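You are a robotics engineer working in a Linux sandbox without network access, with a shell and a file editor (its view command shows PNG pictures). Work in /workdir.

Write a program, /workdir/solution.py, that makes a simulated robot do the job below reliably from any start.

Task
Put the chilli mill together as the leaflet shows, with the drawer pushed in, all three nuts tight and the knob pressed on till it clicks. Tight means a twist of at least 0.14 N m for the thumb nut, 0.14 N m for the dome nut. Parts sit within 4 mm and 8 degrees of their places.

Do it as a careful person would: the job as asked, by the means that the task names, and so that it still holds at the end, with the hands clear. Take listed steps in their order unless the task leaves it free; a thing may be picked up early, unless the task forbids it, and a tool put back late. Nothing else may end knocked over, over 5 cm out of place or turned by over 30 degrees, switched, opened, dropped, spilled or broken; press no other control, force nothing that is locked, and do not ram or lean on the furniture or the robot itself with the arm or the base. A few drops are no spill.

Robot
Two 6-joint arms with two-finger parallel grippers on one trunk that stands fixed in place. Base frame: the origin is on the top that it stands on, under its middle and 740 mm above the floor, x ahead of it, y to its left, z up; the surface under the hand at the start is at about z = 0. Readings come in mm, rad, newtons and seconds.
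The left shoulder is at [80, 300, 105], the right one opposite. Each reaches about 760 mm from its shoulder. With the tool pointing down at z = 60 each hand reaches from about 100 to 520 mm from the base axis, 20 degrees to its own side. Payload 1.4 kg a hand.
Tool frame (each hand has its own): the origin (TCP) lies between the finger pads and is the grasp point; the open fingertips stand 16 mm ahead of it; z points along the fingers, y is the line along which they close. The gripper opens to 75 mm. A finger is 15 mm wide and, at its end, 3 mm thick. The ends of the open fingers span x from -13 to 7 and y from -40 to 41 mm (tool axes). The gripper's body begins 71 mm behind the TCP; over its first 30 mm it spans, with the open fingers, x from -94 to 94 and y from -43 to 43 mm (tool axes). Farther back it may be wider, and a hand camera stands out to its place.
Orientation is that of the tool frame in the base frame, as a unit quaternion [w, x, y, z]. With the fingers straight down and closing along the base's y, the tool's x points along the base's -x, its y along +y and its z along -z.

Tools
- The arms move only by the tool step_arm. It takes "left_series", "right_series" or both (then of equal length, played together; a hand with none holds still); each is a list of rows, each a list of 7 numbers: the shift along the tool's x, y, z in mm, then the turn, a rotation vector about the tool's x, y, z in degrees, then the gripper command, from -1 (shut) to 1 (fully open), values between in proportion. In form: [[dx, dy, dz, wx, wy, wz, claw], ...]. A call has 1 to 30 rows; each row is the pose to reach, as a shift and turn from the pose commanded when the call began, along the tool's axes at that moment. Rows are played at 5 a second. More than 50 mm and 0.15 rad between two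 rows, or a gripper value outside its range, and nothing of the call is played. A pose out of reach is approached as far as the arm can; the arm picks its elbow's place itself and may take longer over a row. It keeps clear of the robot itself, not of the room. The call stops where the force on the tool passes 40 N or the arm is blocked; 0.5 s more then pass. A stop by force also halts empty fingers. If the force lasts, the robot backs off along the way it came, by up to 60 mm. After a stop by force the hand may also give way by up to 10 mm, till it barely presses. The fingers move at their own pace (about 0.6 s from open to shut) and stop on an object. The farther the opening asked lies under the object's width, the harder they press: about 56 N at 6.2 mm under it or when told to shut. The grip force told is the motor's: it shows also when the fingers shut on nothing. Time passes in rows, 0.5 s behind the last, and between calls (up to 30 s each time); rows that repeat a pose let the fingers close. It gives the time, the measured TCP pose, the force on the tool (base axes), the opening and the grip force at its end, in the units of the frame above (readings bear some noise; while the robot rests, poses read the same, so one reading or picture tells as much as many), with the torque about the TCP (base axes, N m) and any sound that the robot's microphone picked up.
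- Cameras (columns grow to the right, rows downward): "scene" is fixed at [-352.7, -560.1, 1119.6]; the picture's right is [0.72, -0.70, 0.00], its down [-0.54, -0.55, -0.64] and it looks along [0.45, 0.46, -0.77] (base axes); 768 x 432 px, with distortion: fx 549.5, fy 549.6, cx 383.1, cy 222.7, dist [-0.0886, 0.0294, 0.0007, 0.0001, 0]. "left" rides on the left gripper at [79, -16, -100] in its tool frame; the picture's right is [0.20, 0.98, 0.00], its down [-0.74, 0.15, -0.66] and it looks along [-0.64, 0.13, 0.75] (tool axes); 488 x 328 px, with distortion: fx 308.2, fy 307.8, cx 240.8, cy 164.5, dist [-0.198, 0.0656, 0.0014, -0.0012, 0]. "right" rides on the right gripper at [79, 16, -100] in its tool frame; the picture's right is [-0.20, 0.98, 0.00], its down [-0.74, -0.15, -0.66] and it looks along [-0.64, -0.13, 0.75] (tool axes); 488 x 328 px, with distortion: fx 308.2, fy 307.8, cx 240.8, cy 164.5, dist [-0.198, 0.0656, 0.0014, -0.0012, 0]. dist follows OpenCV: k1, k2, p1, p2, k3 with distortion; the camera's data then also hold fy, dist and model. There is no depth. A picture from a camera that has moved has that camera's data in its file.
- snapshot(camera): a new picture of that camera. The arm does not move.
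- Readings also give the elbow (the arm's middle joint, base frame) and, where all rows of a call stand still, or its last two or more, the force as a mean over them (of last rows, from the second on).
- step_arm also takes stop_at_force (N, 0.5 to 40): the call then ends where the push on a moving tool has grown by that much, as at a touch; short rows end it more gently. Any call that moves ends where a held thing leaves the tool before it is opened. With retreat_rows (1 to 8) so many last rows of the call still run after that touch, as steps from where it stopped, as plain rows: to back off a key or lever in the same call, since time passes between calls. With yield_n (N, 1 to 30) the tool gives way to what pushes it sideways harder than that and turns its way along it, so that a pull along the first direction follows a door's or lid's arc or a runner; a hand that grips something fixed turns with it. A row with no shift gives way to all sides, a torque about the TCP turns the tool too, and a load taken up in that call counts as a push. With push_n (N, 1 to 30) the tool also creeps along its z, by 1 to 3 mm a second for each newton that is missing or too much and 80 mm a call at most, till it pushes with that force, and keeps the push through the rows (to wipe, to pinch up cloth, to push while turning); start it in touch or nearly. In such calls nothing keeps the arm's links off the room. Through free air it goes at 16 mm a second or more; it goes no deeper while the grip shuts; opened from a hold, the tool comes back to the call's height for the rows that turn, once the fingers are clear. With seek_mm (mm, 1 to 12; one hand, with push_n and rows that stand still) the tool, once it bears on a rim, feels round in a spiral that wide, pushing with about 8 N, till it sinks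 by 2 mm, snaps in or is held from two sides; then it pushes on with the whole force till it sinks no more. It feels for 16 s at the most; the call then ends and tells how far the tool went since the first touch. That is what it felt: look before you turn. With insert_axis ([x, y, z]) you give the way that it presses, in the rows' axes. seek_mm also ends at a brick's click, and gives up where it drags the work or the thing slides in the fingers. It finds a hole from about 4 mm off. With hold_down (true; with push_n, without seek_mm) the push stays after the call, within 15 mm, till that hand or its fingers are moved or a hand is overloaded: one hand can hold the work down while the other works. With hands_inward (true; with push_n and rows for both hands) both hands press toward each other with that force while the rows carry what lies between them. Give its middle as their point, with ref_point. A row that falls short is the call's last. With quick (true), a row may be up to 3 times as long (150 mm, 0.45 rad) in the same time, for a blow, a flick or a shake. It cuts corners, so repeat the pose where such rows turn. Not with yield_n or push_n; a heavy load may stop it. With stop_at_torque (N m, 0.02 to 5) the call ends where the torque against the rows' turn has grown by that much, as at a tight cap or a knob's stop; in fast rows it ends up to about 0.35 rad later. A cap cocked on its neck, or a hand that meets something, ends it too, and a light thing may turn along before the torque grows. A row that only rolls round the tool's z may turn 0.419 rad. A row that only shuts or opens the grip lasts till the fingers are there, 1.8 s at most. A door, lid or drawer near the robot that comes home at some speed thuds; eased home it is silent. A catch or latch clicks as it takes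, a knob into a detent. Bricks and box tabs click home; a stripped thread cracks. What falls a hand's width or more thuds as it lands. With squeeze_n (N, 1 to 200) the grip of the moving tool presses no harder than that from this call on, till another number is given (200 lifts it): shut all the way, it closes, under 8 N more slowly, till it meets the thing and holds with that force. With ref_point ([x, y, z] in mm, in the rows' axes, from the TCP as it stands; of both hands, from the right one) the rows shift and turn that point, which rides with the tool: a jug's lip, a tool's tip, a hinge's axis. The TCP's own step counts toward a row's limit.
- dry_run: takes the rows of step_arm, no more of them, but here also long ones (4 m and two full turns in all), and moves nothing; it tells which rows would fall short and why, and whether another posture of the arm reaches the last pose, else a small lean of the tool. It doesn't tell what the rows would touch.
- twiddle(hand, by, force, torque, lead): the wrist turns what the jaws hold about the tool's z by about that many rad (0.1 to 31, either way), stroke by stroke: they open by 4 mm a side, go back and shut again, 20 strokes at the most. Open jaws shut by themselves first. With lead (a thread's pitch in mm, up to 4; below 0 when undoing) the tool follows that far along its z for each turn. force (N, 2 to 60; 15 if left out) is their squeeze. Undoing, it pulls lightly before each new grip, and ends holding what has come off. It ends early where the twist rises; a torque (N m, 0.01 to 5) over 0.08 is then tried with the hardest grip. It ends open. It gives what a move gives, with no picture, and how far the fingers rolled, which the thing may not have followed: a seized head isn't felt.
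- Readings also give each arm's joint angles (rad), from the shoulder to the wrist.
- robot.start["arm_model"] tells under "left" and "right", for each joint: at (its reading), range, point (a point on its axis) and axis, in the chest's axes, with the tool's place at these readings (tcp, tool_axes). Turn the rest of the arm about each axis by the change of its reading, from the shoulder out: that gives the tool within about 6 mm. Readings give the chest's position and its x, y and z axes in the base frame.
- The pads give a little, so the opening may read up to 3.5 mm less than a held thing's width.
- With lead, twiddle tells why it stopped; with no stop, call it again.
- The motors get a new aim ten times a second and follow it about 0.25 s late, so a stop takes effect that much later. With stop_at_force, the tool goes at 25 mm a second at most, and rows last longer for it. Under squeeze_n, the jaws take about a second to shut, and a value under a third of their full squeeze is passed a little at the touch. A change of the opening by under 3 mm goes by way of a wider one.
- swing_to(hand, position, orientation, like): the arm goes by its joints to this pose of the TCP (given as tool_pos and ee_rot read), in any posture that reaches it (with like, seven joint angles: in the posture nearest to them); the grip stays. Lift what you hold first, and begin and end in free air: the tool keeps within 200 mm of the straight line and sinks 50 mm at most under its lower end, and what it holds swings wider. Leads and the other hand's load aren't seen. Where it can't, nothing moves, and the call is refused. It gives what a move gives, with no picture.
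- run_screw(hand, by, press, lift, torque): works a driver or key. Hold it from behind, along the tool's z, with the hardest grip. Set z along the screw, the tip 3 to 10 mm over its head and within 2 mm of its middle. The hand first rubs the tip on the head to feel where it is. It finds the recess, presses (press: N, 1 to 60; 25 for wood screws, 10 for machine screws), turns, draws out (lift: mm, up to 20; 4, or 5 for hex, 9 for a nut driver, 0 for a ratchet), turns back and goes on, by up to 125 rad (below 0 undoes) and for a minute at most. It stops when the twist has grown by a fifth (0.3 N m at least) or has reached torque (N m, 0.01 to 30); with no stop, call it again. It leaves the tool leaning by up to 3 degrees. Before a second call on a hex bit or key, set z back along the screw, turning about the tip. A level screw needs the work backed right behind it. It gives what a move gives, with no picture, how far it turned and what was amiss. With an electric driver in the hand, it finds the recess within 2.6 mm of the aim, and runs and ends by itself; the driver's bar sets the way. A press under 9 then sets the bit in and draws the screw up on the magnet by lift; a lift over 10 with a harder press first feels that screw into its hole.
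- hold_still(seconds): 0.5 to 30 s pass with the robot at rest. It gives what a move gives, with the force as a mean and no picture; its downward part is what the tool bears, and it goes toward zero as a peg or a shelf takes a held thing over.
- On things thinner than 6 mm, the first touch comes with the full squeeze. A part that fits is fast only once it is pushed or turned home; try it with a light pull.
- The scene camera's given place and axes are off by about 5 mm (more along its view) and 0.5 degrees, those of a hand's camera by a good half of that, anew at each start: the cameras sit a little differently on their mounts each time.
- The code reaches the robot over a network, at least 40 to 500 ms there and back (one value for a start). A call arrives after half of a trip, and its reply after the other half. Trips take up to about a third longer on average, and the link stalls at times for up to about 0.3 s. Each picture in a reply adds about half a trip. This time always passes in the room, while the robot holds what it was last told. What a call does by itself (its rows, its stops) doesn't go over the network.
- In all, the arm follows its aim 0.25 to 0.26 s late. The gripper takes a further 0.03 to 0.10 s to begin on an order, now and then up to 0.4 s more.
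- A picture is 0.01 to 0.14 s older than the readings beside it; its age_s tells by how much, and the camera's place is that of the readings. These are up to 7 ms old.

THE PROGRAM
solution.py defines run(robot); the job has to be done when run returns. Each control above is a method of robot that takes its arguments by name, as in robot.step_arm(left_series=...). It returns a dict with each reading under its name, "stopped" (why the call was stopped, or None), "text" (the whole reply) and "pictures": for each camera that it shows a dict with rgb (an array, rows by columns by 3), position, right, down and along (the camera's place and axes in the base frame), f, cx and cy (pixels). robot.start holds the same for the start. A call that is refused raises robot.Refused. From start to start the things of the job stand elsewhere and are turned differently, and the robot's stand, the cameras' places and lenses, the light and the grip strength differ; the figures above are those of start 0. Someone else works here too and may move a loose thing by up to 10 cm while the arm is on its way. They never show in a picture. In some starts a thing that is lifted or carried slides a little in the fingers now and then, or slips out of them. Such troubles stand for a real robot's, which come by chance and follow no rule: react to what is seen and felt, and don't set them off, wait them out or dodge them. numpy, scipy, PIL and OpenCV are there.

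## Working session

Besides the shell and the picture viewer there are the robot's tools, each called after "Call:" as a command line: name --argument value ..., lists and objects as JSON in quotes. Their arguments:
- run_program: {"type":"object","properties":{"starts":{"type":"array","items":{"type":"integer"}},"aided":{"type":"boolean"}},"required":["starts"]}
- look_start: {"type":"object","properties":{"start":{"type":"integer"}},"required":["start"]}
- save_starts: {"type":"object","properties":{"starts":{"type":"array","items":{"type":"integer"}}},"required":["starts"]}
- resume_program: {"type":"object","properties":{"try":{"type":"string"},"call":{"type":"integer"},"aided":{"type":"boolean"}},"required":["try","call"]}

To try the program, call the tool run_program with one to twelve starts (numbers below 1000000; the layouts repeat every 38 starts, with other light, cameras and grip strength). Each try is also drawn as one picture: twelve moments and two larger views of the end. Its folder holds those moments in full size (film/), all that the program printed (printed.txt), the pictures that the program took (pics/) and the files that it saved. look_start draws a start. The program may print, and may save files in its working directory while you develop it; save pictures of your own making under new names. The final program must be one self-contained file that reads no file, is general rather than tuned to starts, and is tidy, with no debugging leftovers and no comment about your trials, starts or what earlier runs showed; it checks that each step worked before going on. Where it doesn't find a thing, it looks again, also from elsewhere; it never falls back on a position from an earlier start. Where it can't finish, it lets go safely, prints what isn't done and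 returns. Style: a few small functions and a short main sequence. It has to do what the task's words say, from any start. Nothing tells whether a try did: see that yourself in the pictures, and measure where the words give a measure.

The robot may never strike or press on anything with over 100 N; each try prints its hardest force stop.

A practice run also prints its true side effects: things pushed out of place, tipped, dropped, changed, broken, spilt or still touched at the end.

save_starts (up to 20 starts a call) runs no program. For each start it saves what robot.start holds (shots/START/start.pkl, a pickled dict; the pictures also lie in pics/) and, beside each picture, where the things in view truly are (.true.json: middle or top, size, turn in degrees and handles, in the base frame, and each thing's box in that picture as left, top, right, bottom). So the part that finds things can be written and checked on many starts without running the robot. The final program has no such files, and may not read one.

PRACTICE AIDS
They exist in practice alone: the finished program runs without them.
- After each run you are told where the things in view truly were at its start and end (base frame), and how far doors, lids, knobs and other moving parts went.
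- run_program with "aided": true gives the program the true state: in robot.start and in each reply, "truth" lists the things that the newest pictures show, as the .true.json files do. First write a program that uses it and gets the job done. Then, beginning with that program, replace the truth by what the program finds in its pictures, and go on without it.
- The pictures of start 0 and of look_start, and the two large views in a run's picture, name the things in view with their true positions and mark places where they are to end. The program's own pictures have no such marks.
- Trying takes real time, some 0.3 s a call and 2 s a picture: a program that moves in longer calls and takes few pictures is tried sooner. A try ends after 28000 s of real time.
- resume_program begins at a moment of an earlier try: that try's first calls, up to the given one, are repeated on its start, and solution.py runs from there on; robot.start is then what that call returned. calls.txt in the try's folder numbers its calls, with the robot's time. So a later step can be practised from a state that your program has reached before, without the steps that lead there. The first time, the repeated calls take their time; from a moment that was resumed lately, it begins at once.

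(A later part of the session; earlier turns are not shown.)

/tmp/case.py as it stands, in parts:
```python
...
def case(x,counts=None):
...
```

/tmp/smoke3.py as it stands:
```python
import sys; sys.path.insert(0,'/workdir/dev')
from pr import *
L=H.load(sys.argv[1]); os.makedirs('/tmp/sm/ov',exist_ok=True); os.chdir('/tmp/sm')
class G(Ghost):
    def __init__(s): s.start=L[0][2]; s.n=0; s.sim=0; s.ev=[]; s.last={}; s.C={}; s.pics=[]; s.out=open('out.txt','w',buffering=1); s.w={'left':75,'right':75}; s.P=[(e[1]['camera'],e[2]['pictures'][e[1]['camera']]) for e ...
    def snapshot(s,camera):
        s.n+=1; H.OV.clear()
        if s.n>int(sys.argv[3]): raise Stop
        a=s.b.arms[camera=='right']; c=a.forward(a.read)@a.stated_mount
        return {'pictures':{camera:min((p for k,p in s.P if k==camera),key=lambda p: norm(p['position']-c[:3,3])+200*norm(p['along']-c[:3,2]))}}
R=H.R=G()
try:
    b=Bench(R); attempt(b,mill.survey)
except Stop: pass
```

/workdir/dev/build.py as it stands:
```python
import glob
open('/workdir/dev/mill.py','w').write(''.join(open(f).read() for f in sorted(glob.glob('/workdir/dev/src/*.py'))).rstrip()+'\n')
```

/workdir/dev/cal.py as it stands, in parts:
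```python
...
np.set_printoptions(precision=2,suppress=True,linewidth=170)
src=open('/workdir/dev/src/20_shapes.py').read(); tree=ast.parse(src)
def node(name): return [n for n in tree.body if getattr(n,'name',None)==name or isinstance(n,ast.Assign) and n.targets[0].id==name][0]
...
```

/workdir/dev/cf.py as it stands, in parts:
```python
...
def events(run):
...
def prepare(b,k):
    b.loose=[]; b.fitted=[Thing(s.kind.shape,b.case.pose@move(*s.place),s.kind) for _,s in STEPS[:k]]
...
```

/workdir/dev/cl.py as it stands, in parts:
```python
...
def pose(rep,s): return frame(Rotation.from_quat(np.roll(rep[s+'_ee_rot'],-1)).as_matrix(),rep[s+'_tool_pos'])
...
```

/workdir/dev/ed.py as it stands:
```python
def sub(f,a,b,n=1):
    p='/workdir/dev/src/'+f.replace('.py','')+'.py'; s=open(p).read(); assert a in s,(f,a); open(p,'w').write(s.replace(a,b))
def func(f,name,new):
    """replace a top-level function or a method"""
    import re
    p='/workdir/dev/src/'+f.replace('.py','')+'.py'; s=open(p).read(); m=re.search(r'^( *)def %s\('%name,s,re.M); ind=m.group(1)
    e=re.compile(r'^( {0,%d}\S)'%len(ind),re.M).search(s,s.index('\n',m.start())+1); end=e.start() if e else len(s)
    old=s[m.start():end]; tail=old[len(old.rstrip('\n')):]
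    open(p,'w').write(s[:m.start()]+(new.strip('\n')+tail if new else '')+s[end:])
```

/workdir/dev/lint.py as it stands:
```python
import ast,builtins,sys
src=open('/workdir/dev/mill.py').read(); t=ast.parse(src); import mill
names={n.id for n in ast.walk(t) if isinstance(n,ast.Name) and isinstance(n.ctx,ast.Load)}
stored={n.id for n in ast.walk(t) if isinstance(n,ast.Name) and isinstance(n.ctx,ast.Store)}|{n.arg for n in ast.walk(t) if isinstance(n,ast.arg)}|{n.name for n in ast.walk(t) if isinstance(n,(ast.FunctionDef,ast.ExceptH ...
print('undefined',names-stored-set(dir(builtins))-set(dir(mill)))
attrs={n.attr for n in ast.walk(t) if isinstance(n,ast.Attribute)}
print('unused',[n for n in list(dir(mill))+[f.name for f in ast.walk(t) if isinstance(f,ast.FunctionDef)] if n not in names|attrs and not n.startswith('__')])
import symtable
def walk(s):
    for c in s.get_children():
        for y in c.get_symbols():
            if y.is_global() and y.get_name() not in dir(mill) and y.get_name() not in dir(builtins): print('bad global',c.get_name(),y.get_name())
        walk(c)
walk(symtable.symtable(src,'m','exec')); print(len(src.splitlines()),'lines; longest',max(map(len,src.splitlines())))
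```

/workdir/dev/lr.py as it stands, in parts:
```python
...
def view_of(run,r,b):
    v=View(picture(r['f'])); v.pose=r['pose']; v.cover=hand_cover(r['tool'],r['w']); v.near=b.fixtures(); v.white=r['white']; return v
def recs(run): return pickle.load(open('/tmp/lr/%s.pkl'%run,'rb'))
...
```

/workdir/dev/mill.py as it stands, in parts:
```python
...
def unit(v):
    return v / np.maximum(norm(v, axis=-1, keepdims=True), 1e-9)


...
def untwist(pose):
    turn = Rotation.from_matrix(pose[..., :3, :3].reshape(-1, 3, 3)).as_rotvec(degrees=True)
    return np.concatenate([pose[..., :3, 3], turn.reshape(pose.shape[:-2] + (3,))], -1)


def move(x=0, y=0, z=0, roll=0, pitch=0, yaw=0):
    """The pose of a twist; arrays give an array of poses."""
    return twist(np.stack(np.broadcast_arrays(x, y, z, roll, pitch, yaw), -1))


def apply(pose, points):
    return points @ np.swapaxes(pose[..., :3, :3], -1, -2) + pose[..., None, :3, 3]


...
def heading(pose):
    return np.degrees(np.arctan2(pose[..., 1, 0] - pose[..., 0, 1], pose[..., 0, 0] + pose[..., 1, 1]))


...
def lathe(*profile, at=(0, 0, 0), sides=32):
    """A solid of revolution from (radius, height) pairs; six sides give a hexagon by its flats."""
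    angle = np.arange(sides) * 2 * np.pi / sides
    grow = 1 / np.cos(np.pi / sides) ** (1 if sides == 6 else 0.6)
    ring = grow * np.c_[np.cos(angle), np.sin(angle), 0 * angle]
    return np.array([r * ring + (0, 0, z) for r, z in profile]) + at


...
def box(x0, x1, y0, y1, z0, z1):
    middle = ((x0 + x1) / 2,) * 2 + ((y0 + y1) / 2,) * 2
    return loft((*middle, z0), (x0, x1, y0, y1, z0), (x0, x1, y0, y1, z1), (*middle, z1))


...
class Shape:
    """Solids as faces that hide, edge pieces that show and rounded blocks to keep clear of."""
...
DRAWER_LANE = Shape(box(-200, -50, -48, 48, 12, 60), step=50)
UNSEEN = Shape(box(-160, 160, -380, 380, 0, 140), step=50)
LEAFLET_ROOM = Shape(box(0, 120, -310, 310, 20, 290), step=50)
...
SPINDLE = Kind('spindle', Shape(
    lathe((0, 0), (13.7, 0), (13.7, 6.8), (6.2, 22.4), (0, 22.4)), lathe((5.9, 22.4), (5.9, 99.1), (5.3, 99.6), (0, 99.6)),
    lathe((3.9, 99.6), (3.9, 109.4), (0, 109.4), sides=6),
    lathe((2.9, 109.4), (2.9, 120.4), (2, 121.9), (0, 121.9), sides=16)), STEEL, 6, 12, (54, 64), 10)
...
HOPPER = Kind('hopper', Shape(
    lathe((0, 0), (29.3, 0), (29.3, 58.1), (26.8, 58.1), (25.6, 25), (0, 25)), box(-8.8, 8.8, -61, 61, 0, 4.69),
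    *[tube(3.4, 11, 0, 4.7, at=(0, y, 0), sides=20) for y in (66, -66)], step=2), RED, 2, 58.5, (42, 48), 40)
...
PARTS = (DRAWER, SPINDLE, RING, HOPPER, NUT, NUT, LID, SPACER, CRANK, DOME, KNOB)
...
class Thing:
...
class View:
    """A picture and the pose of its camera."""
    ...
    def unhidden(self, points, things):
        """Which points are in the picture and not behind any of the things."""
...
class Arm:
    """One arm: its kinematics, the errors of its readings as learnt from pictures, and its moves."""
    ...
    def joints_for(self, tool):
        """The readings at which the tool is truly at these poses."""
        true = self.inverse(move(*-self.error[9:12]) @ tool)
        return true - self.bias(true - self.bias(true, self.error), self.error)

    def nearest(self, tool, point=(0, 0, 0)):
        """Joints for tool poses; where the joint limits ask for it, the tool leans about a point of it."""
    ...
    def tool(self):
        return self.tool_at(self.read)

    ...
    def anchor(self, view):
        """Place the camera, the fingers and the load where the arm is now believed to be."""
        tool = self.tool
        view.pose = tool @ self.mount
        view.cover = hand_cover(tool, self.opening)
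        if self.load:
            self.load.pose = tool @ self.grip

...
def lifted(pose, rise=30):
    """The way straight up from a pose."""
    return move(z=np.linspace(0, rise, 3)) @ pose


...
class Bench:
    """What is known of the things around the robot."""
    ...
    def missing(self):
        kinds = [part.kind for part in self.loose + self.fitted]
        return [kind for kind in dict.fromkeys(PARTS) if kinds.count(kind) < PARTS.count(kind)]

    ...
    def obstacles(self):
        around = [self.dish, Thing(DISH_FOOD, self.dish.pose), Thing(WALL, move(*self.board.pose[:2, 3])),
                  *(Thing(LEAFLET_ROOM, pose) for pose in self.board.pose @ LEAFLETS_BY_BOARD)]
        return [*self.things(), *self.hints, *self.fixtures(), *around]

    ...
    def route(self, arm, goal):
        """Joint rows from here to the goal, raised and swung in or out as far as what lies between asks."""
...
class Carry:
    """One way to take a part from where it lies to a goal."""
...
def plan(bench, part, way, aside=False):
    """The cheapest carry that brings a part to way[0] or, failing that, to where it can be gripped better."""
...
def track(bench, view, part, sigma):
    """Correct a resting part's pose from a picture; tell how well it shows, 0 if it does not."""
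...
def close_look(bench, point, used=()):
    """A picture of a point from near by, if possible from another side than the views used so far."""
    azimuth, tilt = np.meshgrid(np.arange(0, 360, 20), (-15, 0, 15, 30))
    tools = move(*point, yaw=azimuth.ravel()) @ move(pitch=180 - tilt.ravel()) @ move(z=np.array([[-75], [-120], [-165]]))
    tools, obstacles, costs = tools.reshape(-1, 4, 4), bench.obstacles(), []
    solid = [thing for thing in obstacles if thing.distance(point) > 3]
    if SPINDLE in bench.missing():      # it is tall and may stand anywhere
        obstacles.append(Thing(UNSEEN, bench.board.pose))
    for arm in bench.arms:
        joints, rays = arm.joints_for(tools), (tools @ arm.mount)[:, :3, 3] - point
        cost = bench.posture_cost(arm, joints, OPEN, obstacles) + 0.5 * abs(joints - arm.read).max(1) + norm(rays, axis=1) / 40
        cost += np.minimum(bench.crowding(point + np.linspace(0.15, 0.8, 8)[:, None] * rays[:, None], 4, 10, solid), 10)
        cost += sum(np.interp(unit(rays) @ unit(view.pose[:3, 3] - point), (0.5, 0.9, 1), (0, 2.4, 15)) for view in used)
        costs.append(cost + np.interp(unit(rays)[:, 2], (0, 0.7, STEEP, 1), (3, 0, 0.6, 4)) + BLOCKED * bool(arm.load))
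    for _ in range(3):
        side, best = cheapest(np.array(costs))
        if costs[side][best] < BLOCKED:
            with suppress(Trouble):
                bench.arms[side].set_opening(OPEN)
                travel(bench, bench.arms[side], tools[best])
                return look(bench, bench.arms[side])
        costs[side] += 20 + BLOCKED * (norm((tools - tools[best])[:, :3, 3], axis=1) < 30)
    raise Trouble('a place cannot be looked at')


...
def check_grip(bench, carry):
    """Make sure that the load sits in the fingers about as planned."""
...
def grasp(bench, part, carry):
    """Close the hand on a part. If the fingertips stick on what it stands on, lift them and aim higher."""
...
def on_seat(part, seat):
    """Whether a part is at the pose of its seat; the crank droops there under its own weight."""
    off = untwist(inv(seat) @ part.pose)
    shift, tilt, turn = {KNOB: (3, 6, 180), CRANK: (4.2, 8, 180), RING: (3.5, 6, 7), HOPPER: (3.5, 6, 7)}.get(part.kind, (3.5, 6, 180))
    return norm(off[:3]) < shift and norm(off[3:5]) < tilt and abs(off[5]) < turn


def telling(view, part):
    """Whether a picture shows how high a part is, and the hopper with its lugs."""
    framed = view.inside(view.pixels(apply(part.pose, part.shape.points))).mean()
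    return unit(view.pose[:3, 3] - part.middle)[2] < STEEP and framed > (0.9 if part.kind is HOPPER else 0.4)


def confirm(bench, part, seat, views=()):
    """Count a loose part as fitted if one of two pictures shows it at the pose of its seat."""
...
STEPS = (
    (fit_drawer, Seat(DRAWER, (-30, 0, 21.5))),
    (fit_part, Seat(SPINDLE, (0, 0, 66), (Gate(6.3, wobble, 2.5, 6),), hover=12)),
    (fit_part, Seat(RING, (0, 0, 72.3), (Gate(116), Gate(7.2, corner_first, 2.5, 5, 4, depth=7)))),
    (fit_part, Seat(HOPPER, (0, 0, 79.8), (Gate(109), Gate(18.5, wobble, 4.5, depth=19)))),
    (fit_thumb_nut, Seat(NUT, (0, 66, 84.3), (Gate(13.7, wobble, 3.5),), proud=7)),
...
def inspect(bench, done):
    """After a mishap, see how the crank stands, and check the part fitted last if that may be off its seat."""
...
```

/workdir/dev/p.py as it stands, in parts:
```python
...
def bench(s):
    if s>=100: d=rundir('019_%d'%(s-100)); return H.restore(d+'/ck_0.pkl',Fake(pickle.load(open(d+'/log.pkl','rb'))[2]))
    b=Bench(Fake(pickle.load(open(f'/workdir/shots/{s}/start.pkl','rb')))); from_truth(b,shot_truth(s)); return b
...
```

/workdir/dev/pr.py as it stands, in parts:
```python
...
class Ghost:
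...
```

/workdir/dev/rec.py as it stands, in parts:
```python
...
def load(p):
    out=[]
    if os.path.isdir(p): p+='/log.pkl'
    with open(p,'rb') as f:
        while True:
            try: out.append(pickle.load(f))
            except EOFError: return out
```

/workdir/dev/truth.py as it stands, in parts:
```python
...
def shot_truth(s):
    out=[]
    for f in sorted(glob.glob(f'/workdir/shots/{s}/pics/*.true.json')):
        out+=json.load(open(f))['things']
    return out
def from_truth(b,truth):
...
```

```bash
cd /workdir/dev; cat > cf2.py <<'EOF'
from cf import *
for f in sorted(glob.glob('/tmp/lr/*.pkl'))[int(sys.argv[1])::2]:
    run=f[8:-4]; b,ev=events(run); E={k:r['n'] for k,s,G,r,r0 in ev}
    if 3 not in E: continue
    s=STEPS[3][1]; G=b.case.pose@move(*s.place); prepare(b,3); txt=[]
    for r in recs(run):
        if E[3]<r['n']<E.get(6,0)-12 and len(txt)<5:
            v=view_of(run,r,b); p=Thing(s.kind.shape,G,s.kind)
            if norm(v.pose[:3,3]-p.middle)<400 and telling(v,p) and v.unhidden(apply(G,p.shape.points[::5]),v.cover+[b.case]).mean()>.5:
                sup=track(b,v,p,2); off=untwist(inv(G)@p.pose); txt.append('%d %.2f %s %.1f y%.0f'%(r['n'],sup,'ok' if on_seat(p,G) else 'OFF',norm(off[:3]),off[5]))
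    print(run,' | '.join(txt),flush=True)
EOF
export OPENBLAS_NUM_THREADS=1; python cf2.py 0 > /tmp/c0.txt 2>&1 & python cf2.py 1; wait; cat /tmp/c0.txt; python /tmp/rt.py /tmp/v30 4 16 21 & python /tmp/rt.py /tmp/v30 20 22 28; wait
```

```text
029_203 224 0.58 ok 0.6 y-0 | 228 0.53 ok 0.6 y-0 | 231 0.48 ok 0.7 y-0 | 234 0.46 ok 0.9 y-0 | 237 0.62 ok 1.1 y0
029_205 280 0.56 ok 0.2 y-0 | 284 0.44 ok 0.4 y-1 | 287 0.33 ok 0.5 y-1 | 290 0.43 ok 1.3 y-0 | 293 0.57 ok 1.7 y-0
029_207 303 0.61 ok 2.8 y1 | 309 0.48 ok 0.3 y1 | 312 0.48 ok 1.0 y1 | 315 0.47 ok 1.0 y1 | 318 0.45 ok 0.7 y1
029_237 346 0.46 ok 0.3 y-0 | 349 0.48 ok 1.7 y-0 | 352 0.49 ok 0.8 y-1 | 355 0.50 ok 0.8 y-1 | 358 0.49 ok 1.1 y-0
029_202 257 0.61 ok 2.1 y1 | 265 0.48 ok 0.5 y1 | 268 0.47 ok 0.6 y0 | 271 0.48 ok 0.5 y1 | 274 0.52 ok 1.6 y1
029_204 236 0.61 ok 0.8 y0 | 238 0.59 ok 0.4 y0 | 241 0.58 ok 0.6 y0 | 244 0.53 ok 0.6 y1 | 247 0.53 ok 2.1 y-0
029_206 247 0.62 ok 2.5 y0 | 256 0.50 ok 0.6 y-0 | 259 0.50 ok 0.2 y-0 | 262 0.48 ok 0.4 y-0 | 265 0.48 ok 0.3 y-0
029_208 254 0.44 ok 1.7 y-0 | 257 0.51 ok 1.0 y-0 | 260 0.51 ok 1.1 y-0 | 263 0.49 ok 0.9 y-0 | 266 0.50 ok 0.8 y-0
029_210 342 0.58 ok 0.2 y-0 | 344 0.56 ok 0.3 y-0 | 347 0.47 ok 0.4 y-0 | 350 0.46 ok 0.6 y-0 | 353 0.62 ok 1.5 y-0
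029_232 245 0.00 ok 0.0 y0 | 249 0.32 OFF 3.5 y-25 | 253 0.32 OFF 8.8 y-20 | 256 0.00 ok 0.0 y0 | 259 0.37 OFF 1.7 y-27
20 21s rows 497 gap pct [30. 44. 50.] z 171 
4 26s rows 438 gap pct [28. 36. 46.] z 159 
22 22s rows 419 gap pct [29. 42. 52.] z 165 
16 20s rows 361 gap pct [33. 37. 47.] z 176 
28 16s rows 435 gap pct [31. 41. 46.] z 164 
21 20s rows 409 gap pct [31. 47. 51.] z 155 
```

```bash
cd /workdir/dev; export OPENBLAS_NUM_THREADS=1; (timeout 200 python pr.py 029_208 215 > /tmp/a1.txt 2>&1 &); timeout 200 python pr.py 029_202 232 > /tmp/a2.txt 2>&1; sleep 3; cat /tmp/a1.txt /tmp/a2.txt; grep -E "CONFIRMED|TROUBLE|close_look|OFF by|desync" /tmp/pr_029_208/out.txt | head -20;  grep -E "CONFIRMED|TROUBLE|close_look|OFF by|desync" /tmp/pr_029_202/out.txt | head -20
```

```text
('desync', 25, 'right')
[23 84s] ('desync', 25, 'right')
```

```bash
cd /workdir/dev; cat > /tmp/smoke4.py <<'EOF'
import sys,os; sys.path.insert(0,'/workdir/dev')
from pr import *
import lr,cf
os.makedirs('/tmp/sm4',exist_ok=True); os.chdir('/tmp/sm4'); run='029_232'
R=H.R=Ghost(run,9999,[]); rec={r['n']:r for r in lr.recs(run)}
b=Bench(R); from_truth(b,shot_truth(232)); cf.prepare(b,3); Q=[]
def look(b,a):
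    r=rec[Q.pop(0) if len(Q)>1 else Q[0]]; v=lr.view_of(run,r,b)
    if HOLD[0]: a.read=a.joints_for(r['tool'])
    if a.load: a.load.pose=a.tool@a.grip
    return v
mill.look=look; HOLD=[1]
for a in b.arms: a.read=a.aim=a.parked
a=b.arms[0]; tool=rec[197]['tool']; pad=apply(tool,np.array([[0,0,9.]]))[0]
p=Thing(HOPPER.shape,move(*pad[:2],10,yaw=61),HOPPER); b.loose=[p]; a.read=a.aim=a.joints_for(tool); c=Carry(0,a,inv(p.pose)@tool,b.case.pose@move(z=79.8))
try: mill.grasp(b,p,c)
except Trouble as e: print(e,heading(p.pose))
p.pose=move(*pad[:2],10,yaw=61); a.load,a.grip,a.opening=p,inv(tool)@p.pose,58; Q[:]=[200]
EOF
sed -i 's/^try: mill.grasp/Q[:]=[197]\ntry: mill.grasp/' /tmp/smoke4.py; cat >> /tmp/smoke4.py <<'EOF'
try: mill.check_grip(b,c)
except Trouble as e: print(e,heading(p.pose))
a.load=None; HOLD[0]=0; a.read=a.aim=a.joints_for(rec[225]['tool']); Q[:]=[249,259]
try: mill.confirm(b,p,c.goal,[lr.view_of(run,rec[225],b)])
except Trouble as e: print(e,heading(p.pose),a.tool[:3,3])
b.loose=[]; b.fitted[-1].suspect=True; Q[:]=[174]; mill.inspect(b,3); print([t.kind.name for t in b.fitted],b.fitted[-1].suspect)
b.loose=[p]; c=plan(b,p,lifted(b.case.pose@move(z=79.8),120)); print(c.cost,c.final,c.arm.side)
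EOF
OPENBLAS_NUM_THREADS=1 python /tmp/smoke4.py; grep -E "route|close_look" /tmp/sm4/out.txt;  OPENBLAS_NUM_THREADS=1 timeout 250 python /tmp/smoke3.py /workdir/runs/029_start202 25 22 2>&1 | tail -5
```

```text
the hopper is turned otherwise than it seemed 33.969129073262664
the hopper has slid in the fingers 34.0732996623848
the hopper is not on its seat -26.896344417510747 [306.8 111.7 191.1]
['drawer', 'spindle', 'burr ring'] False
0.23901234567901233 True left
[0 0s] close_look [316. 110. 119.]
[0 0s] route left 10 rows to [306. 127. 191.] cost 0.1 {'SPINDLE.shape': (19, 0, 5)} self 122
[0 0s] close_look [319. 110. 119.]
[0 0s] route left 10 rows to [301. 116. 192.] cost 0.0 {} self 84
[0 0s] close_look [316. 110.  91.]
[0 0s] route left 1 rows to [297. 117. 163.] cost 0.0 {} self 135
    L=H.load(sys.argv[1]); os.makedirs('/tmp/sm/ov',exist_ok=True); os.chdir('/tmp/sm')
  File "/workdir/dev/harness.py", line 25, in load
    with open(p+'/log.pkl','rb') as f:
         ~~~~^^^^^^^^^^^^^^^^^^^
FileNotFoundError: [Errno 2] No such file or directory: '/workdir/runs/029_start202/log.pkl'
```

```bash
cd /workdir/dev; python - <<'EOF'
from ed import *
sub('60_find','''    if SPINDLE in bench.missing():      # it is tall and may stand anywhere
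''','''    obstacles.append(Thing(SPINDLE_ROOM, bench.case.pose))
    if SPINDLE in bench.missing():      # it is tall and may stand anywhere
''')
sub('20_shapes','''UNSEEN = ''','''SPINDLE_ROOM = Shape(box(-25, 25, -25, 25, 80, 200), step=50)
UNSEEN = ''')
EOF
python build.py; python lint.py; export OPENBLAS_NUM_THREADS=1; python /tmp/smoke4.py; grep -E "route|close_look" /tmp/sm4/out.txt; cat > /tmp/cl3.py <<'EOF'
import sys,os; sys.path.insert(0,'/workdir/dev')
from p import *
import cf
def travel(b,a,t): a.read=b.route(a,a.nearest(t))[-1]
mill.travel=travel; mill.Arm.set_opening=lambda *a:0
def look(b,a):
    v=View(b.robot.start['pictures'][a.side]); a.anchor(v); v.side=a.side; return v
mill.look=look
for s in (0,16,4,37,27,28):
    b=bench(s); loose=b.loose; out=[]
    for k in (1,2,3,6,7,8,10):
        cf.prepare(b,k); seat=STEPS[k][1]; p=Thing(seat.kind.shape,b.case.pose@move(*seat.place),seat.kind); b.loose=[p]+[q for q in loose if q.kind in PARTS[k+1:]]; vs=[]
        for a in b.arms: a.read=a.parked
        for i in range(2):
            vs.append(mill.close_look(b,p.middle,vs)); v=vs[-1]; r=v.pose[:3,3]-p.middle
            out.append('%s %s d%d el%.2f vis%.2f%s'%(p.kind.name[:3] if not i else '',v.side[0],norm(r),unit(r)[2],v.unhidden(apply(p.pose,p.shape.points[::5]),v.cover).mean(),'' if telling(v,p) else ' NOT'))
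            for a in b.arms:
                if a.side!=v.side: a.read=a.parked
    print(s,' '.join(out),flush=True)
EOF
python /tmp/cl3.py
```

```text
undefined set()
unused ['run', 'run']
2228 lines; longest 135
the hopper is turned otherwise than it seemed 33.969129073262664
the hopper has slid in the fingers 34.0732996623848
the hopper is not on its seat -26.896344417510747 [306.8 111.7 191.1]
['drawer', 'spindle', 'burr ring'] False
0.23901234567901233 True left
[0 0s] close_look [316. 110. 119.]
[0 0s] route left 2 rows to [309. 147. 184.] cost 0.0 {'SPINDLE.shape': (24, 0, 1), 'HOPPER.shape': (19, 0, 7)} self 147
[0 0s] close_look [319. 110. 119.]
[0 0s] route left 13 rows to [301. 116. 192.] cost 0.0 {} self 79
[0 0s] close_look [316. 110.  91.]
[0 0s] route left 3 rows to [296. 110. 163.] cost 0.0 {} self 148
0 spi l d192 el0.59 vis0.95  l d192 el0.59 vis0.95 bur l d192 el0.77 vis1.00  l d192 el0.59 vis1.00 hop l d192 el0.59 vis0.88 NOT  l d192 el0.59 vis1.00 lid l d192 el0.59 vis1.00  l d194 el0.59 vis1.00 spa l d192 el0.59 vis1.00  l d192 el0.59 vis1.00 cra r d193 el0.58 vis1.00  r d193 el0.58 vis1.00 kno r d193 el0.58 vis1.00  r d193 el0.58 vis1.00
16 spi r d193 el0.58 vis0.95  r d193 el0.58 vis0.95 bur r d193 el0.77 vis1.00  r d193 el0.58 vis1.00 hop r d193 el0.58 vis0.88 NOT  r d193 el0.58 vis1.00 lid r d193 el0.58 vis1.00  r d194 el0.59 vis1.00 spa r d193 el0.58 vis1.00  r d193 el0.58 vis1.00 cra r d193 el0.58 vis1.00  r d193 el0.58 vis1.00 kno r d193 el0.58 vis1.00  r d193 el0.58 vis1.00
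4 spi l d193 el0.58 vis0.95  l d193 el0.58 vis0.95 bur l d193 el0.77 vis1.00  l d193 el0.58 vis1.00 hop l d193 el0.58 vis0.88 NOT  l d193 el0.58 vis1.00 lid l d193 el0.58 vis1.00  l d194 el0.59 vis1.00 spa l d193 el0.58 vis1.00  l d193 el0.58 vis1.00 cra l d193 el0.58 vis1.00  l d193 el0.58 vis1.00 kno l d193 el0.58 vis1.00  l d193 el0.58 vis1.00
37 spi l d192 el0.58 vis0.95  l d192 el0.58 vis0.95 bur l d192 el0.77 vis1.00  l d192 el0.58 vis1.00 hop l d192 el0.77 vis1.00  l d192 el0.58 vis0.89 NOT lid l d192 el0.58 vis1.00  l d194 el0.59 vis1.00 spa l d192 el0.58 vis1.00  l d192 el0.58 vis1.00 cra l d192 el0.58 vis1.00  l d192 el0.58 vis1.00 kno l d192 el0.58 vis1.00  l d192 el0.58 vis1.00
27 spi l d193 el0.58 vis0.95  l d193 el0.58 vis0.95 bur l d193 el0.77 vis1.00  l d193 el0.58 vis1.00 hop l d193 el0.77 vis1.00  l d193 el0.58 vis0.88 NOT lid l d193 el0.58 vis1.00  l d194 el0.59 vis1.00 spa l d193 el0.58 vis1.00  l d193 el0.58 vis1.00 cra l d193 el0.58 vis1.00  l d193 el0.58 vis1.00 kno l d193 el0.58 vis1.00  l d193 el0.58 vis1.00
28 spi l d192 el0.58 vis0.95  l d192 el0.58 vis0.95 bur l d192 el0.77 vis1.00  l d192 el0.58 vis1.00 hop l d192 el0.77 vis0.94  l d192 el0.58 vis0.88 NOT lid l d192 el0.58 vis1.00  l d194 el0.59 vis1.00 spa l d192 el0.58 vis1.00  l d192 el0.58 vis1.00 cra l d192 el0.58 vis1.00  l d192 el0.58 vis1.00 kno l d192 el0.58 vis1.00  l d192 el0.58 vis1.00
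```

```bash
cd /workdir/dev; python - <<'EOF'
from ed import *
sub('20_shapes','''SPINDLE_ROOM = Shape(box(-25, 25, -25, 25, 80, 200), step=50)''','''SPINDLE_ROOM = Shape(lathe((0, 80), (44, 80), (44, 195), (0, 195)), step=50)''')
EOF
python build.py; python lint.py; export OPENBLAS_NUM_THREADS=1; python /tmp/smoke4.py; grep -E "route|close_look" /tmp/sm4/out.txt; python /tmp/cl3.py | cut -c1-420
```

```text
undefined set()
unused ['run', 'run']
2228 lines; longest 135
the hopper is turned otherwise than it seemed 33.969129073262664
the hopper has slid in the fingers 34.0732996623848
the hopper is not on its seat -26.896344417510747 [263.4 130.5 222.5]
['drawer', 'spindle', 'burr ring'] False
0.23901234567901233 True left
[0 0s] close_look [316. 110. 119.]
[0 0s] route left 4 rows to [286. 162. 223.] cost 0.0 {} self 117
[0 0s] close_look [319. 110. 119.]
[0 0s] route left 6 rows to [262. 130. 223.] cost 0.0 {} self 106
[0 0s] close_look [316. 110.  91.]
[0 0s] route left 1 rows to [259. 131. 195.] cost 0.0 {} self 121
0 spi l d234 el0.65 vis0.88  l d234 el0.65 vis0.88 bur l d234 el0.65 vis1.00  r d235 el0.65 vis1.00 hop l d234 el0.65 vis0.84 NOT  l d234 el0.65 vis0.97 lid l d192 el0.59 vis1.00  l d194 el0.59 vis1.00 spa l d192 el0.59 vis1.00  l d192 el0.59 vis1.00 cra r d193 el0.58 vis1.00  r d193 el0.58 vis1.00 kno r d193 el0.58 vis1.00  r d193 el0.58 vis1.00
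16 spi r d235 el0.64 vis0.88  r d235 el0.64 vis0.89 bur r d235 el0.64 vis1.00  r d235 el0.64 vis1.00 hop r d235 el0.64 vis0.85 NOT  r d235 el0.64 vis0.95 lid r d193 el0.58 vis1.00  r d194 el0.59 vis1.00 spa r d193 el0.58 vis1.00  r d193 el0.58 vis1.00 cra r d193 el0.58 vis1.00  r d193 el0.58 vis1.00 kno r d193 el0.58 vis1.00  r d193 el0.58 vis1.00
4 spi l d234 el0.65 vis0.88  l d234 el0.65 vis0.88 bur l d234 el0.65 vis1.00  l d234 el0.65 vis1.00 hop l d234 el0.65 vis0.84 NOT  l d234 el0.65 vis0.94 lid l d193 el0.58 vis1.00  l d194 el0.59 vis1.00 spa l d193 el0.58 vis1.00  l d193 el0.58 vis1.00 cra l d193 el0.58 vis1.00  l d193 el0.58 vis1.00 kno l d193 el0.58 vis1.00  l d193 el0.58 vis1.00
37 spi l d234 el0.65 vis0.88  l d192 el0.58 vis0.95 bur l d234 el0.65 vis1.00  l d234 el0.65 vis1.00 hop l d234 el0.65 vis0.88 NOT  l d234 el0.65 vis0.94 lid l d192 el0.58 vis1.00  l d194 el0.59 vis1.00 spa l d192 el0.58 vis1.00  l d192 el0.58 vis1.00 cra l d192 el0.58 vis1.00  l d192 el0.58 vis1.00 kno l d192 el0.58 vis1.00  l d192 el0.58 vis1.00
27 spi l d234 el0.65 vis0.88  l d234 el0.65 vis0.88 bur l d234 el0.65 vis1.00  l d234 el0.65 vis1.00 hop l d234 el0.65 vis0.85 NOT  l d234 el0.65 vis0.84 NOT lid l d193 el0.58 vis1.00  l d194 el0.59 vis1.00 spa l d193 el0.58 vis1.00  l d193 el0.58 vis1.00 cra l d193 el0.58 vis1.00  l d193 el0.58 vis1.00 kno l d193 el0.58 vis1.00  l d193 el0.58 vis1.00
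28 spi l d234 el0.65 vis0.88  l d234 el0.65 vis0.87 bur l d234 el0.65 vis1.00  l d234 el0.65 vis1.00 hop l d234 el0.65 vis0.84 NOT  l d234 el0.65 vis0.93 lid l d192 el0.58 vis1.00  l d194 el0.59 vis1.00 spa l d192 el0.58 vis1.00  l d192 el0.58 vis1.00 cra l d192 el0.58 vis1.00  l d192 el0.58 vis1.00 kno l d192 el0.58 vis1.00  l d192 el0.58 vis1.00
```

```bash
cd /workdir/dev; cp mill.py /workdir/solution.py; cp mill.py /tmp/v30/; cp -r src src_030; rm -rf /tmp/pr_029_*; df -h /workdir | tail -1
```

```text
/dev/vda        252G  5.2G   77G   7% /
```

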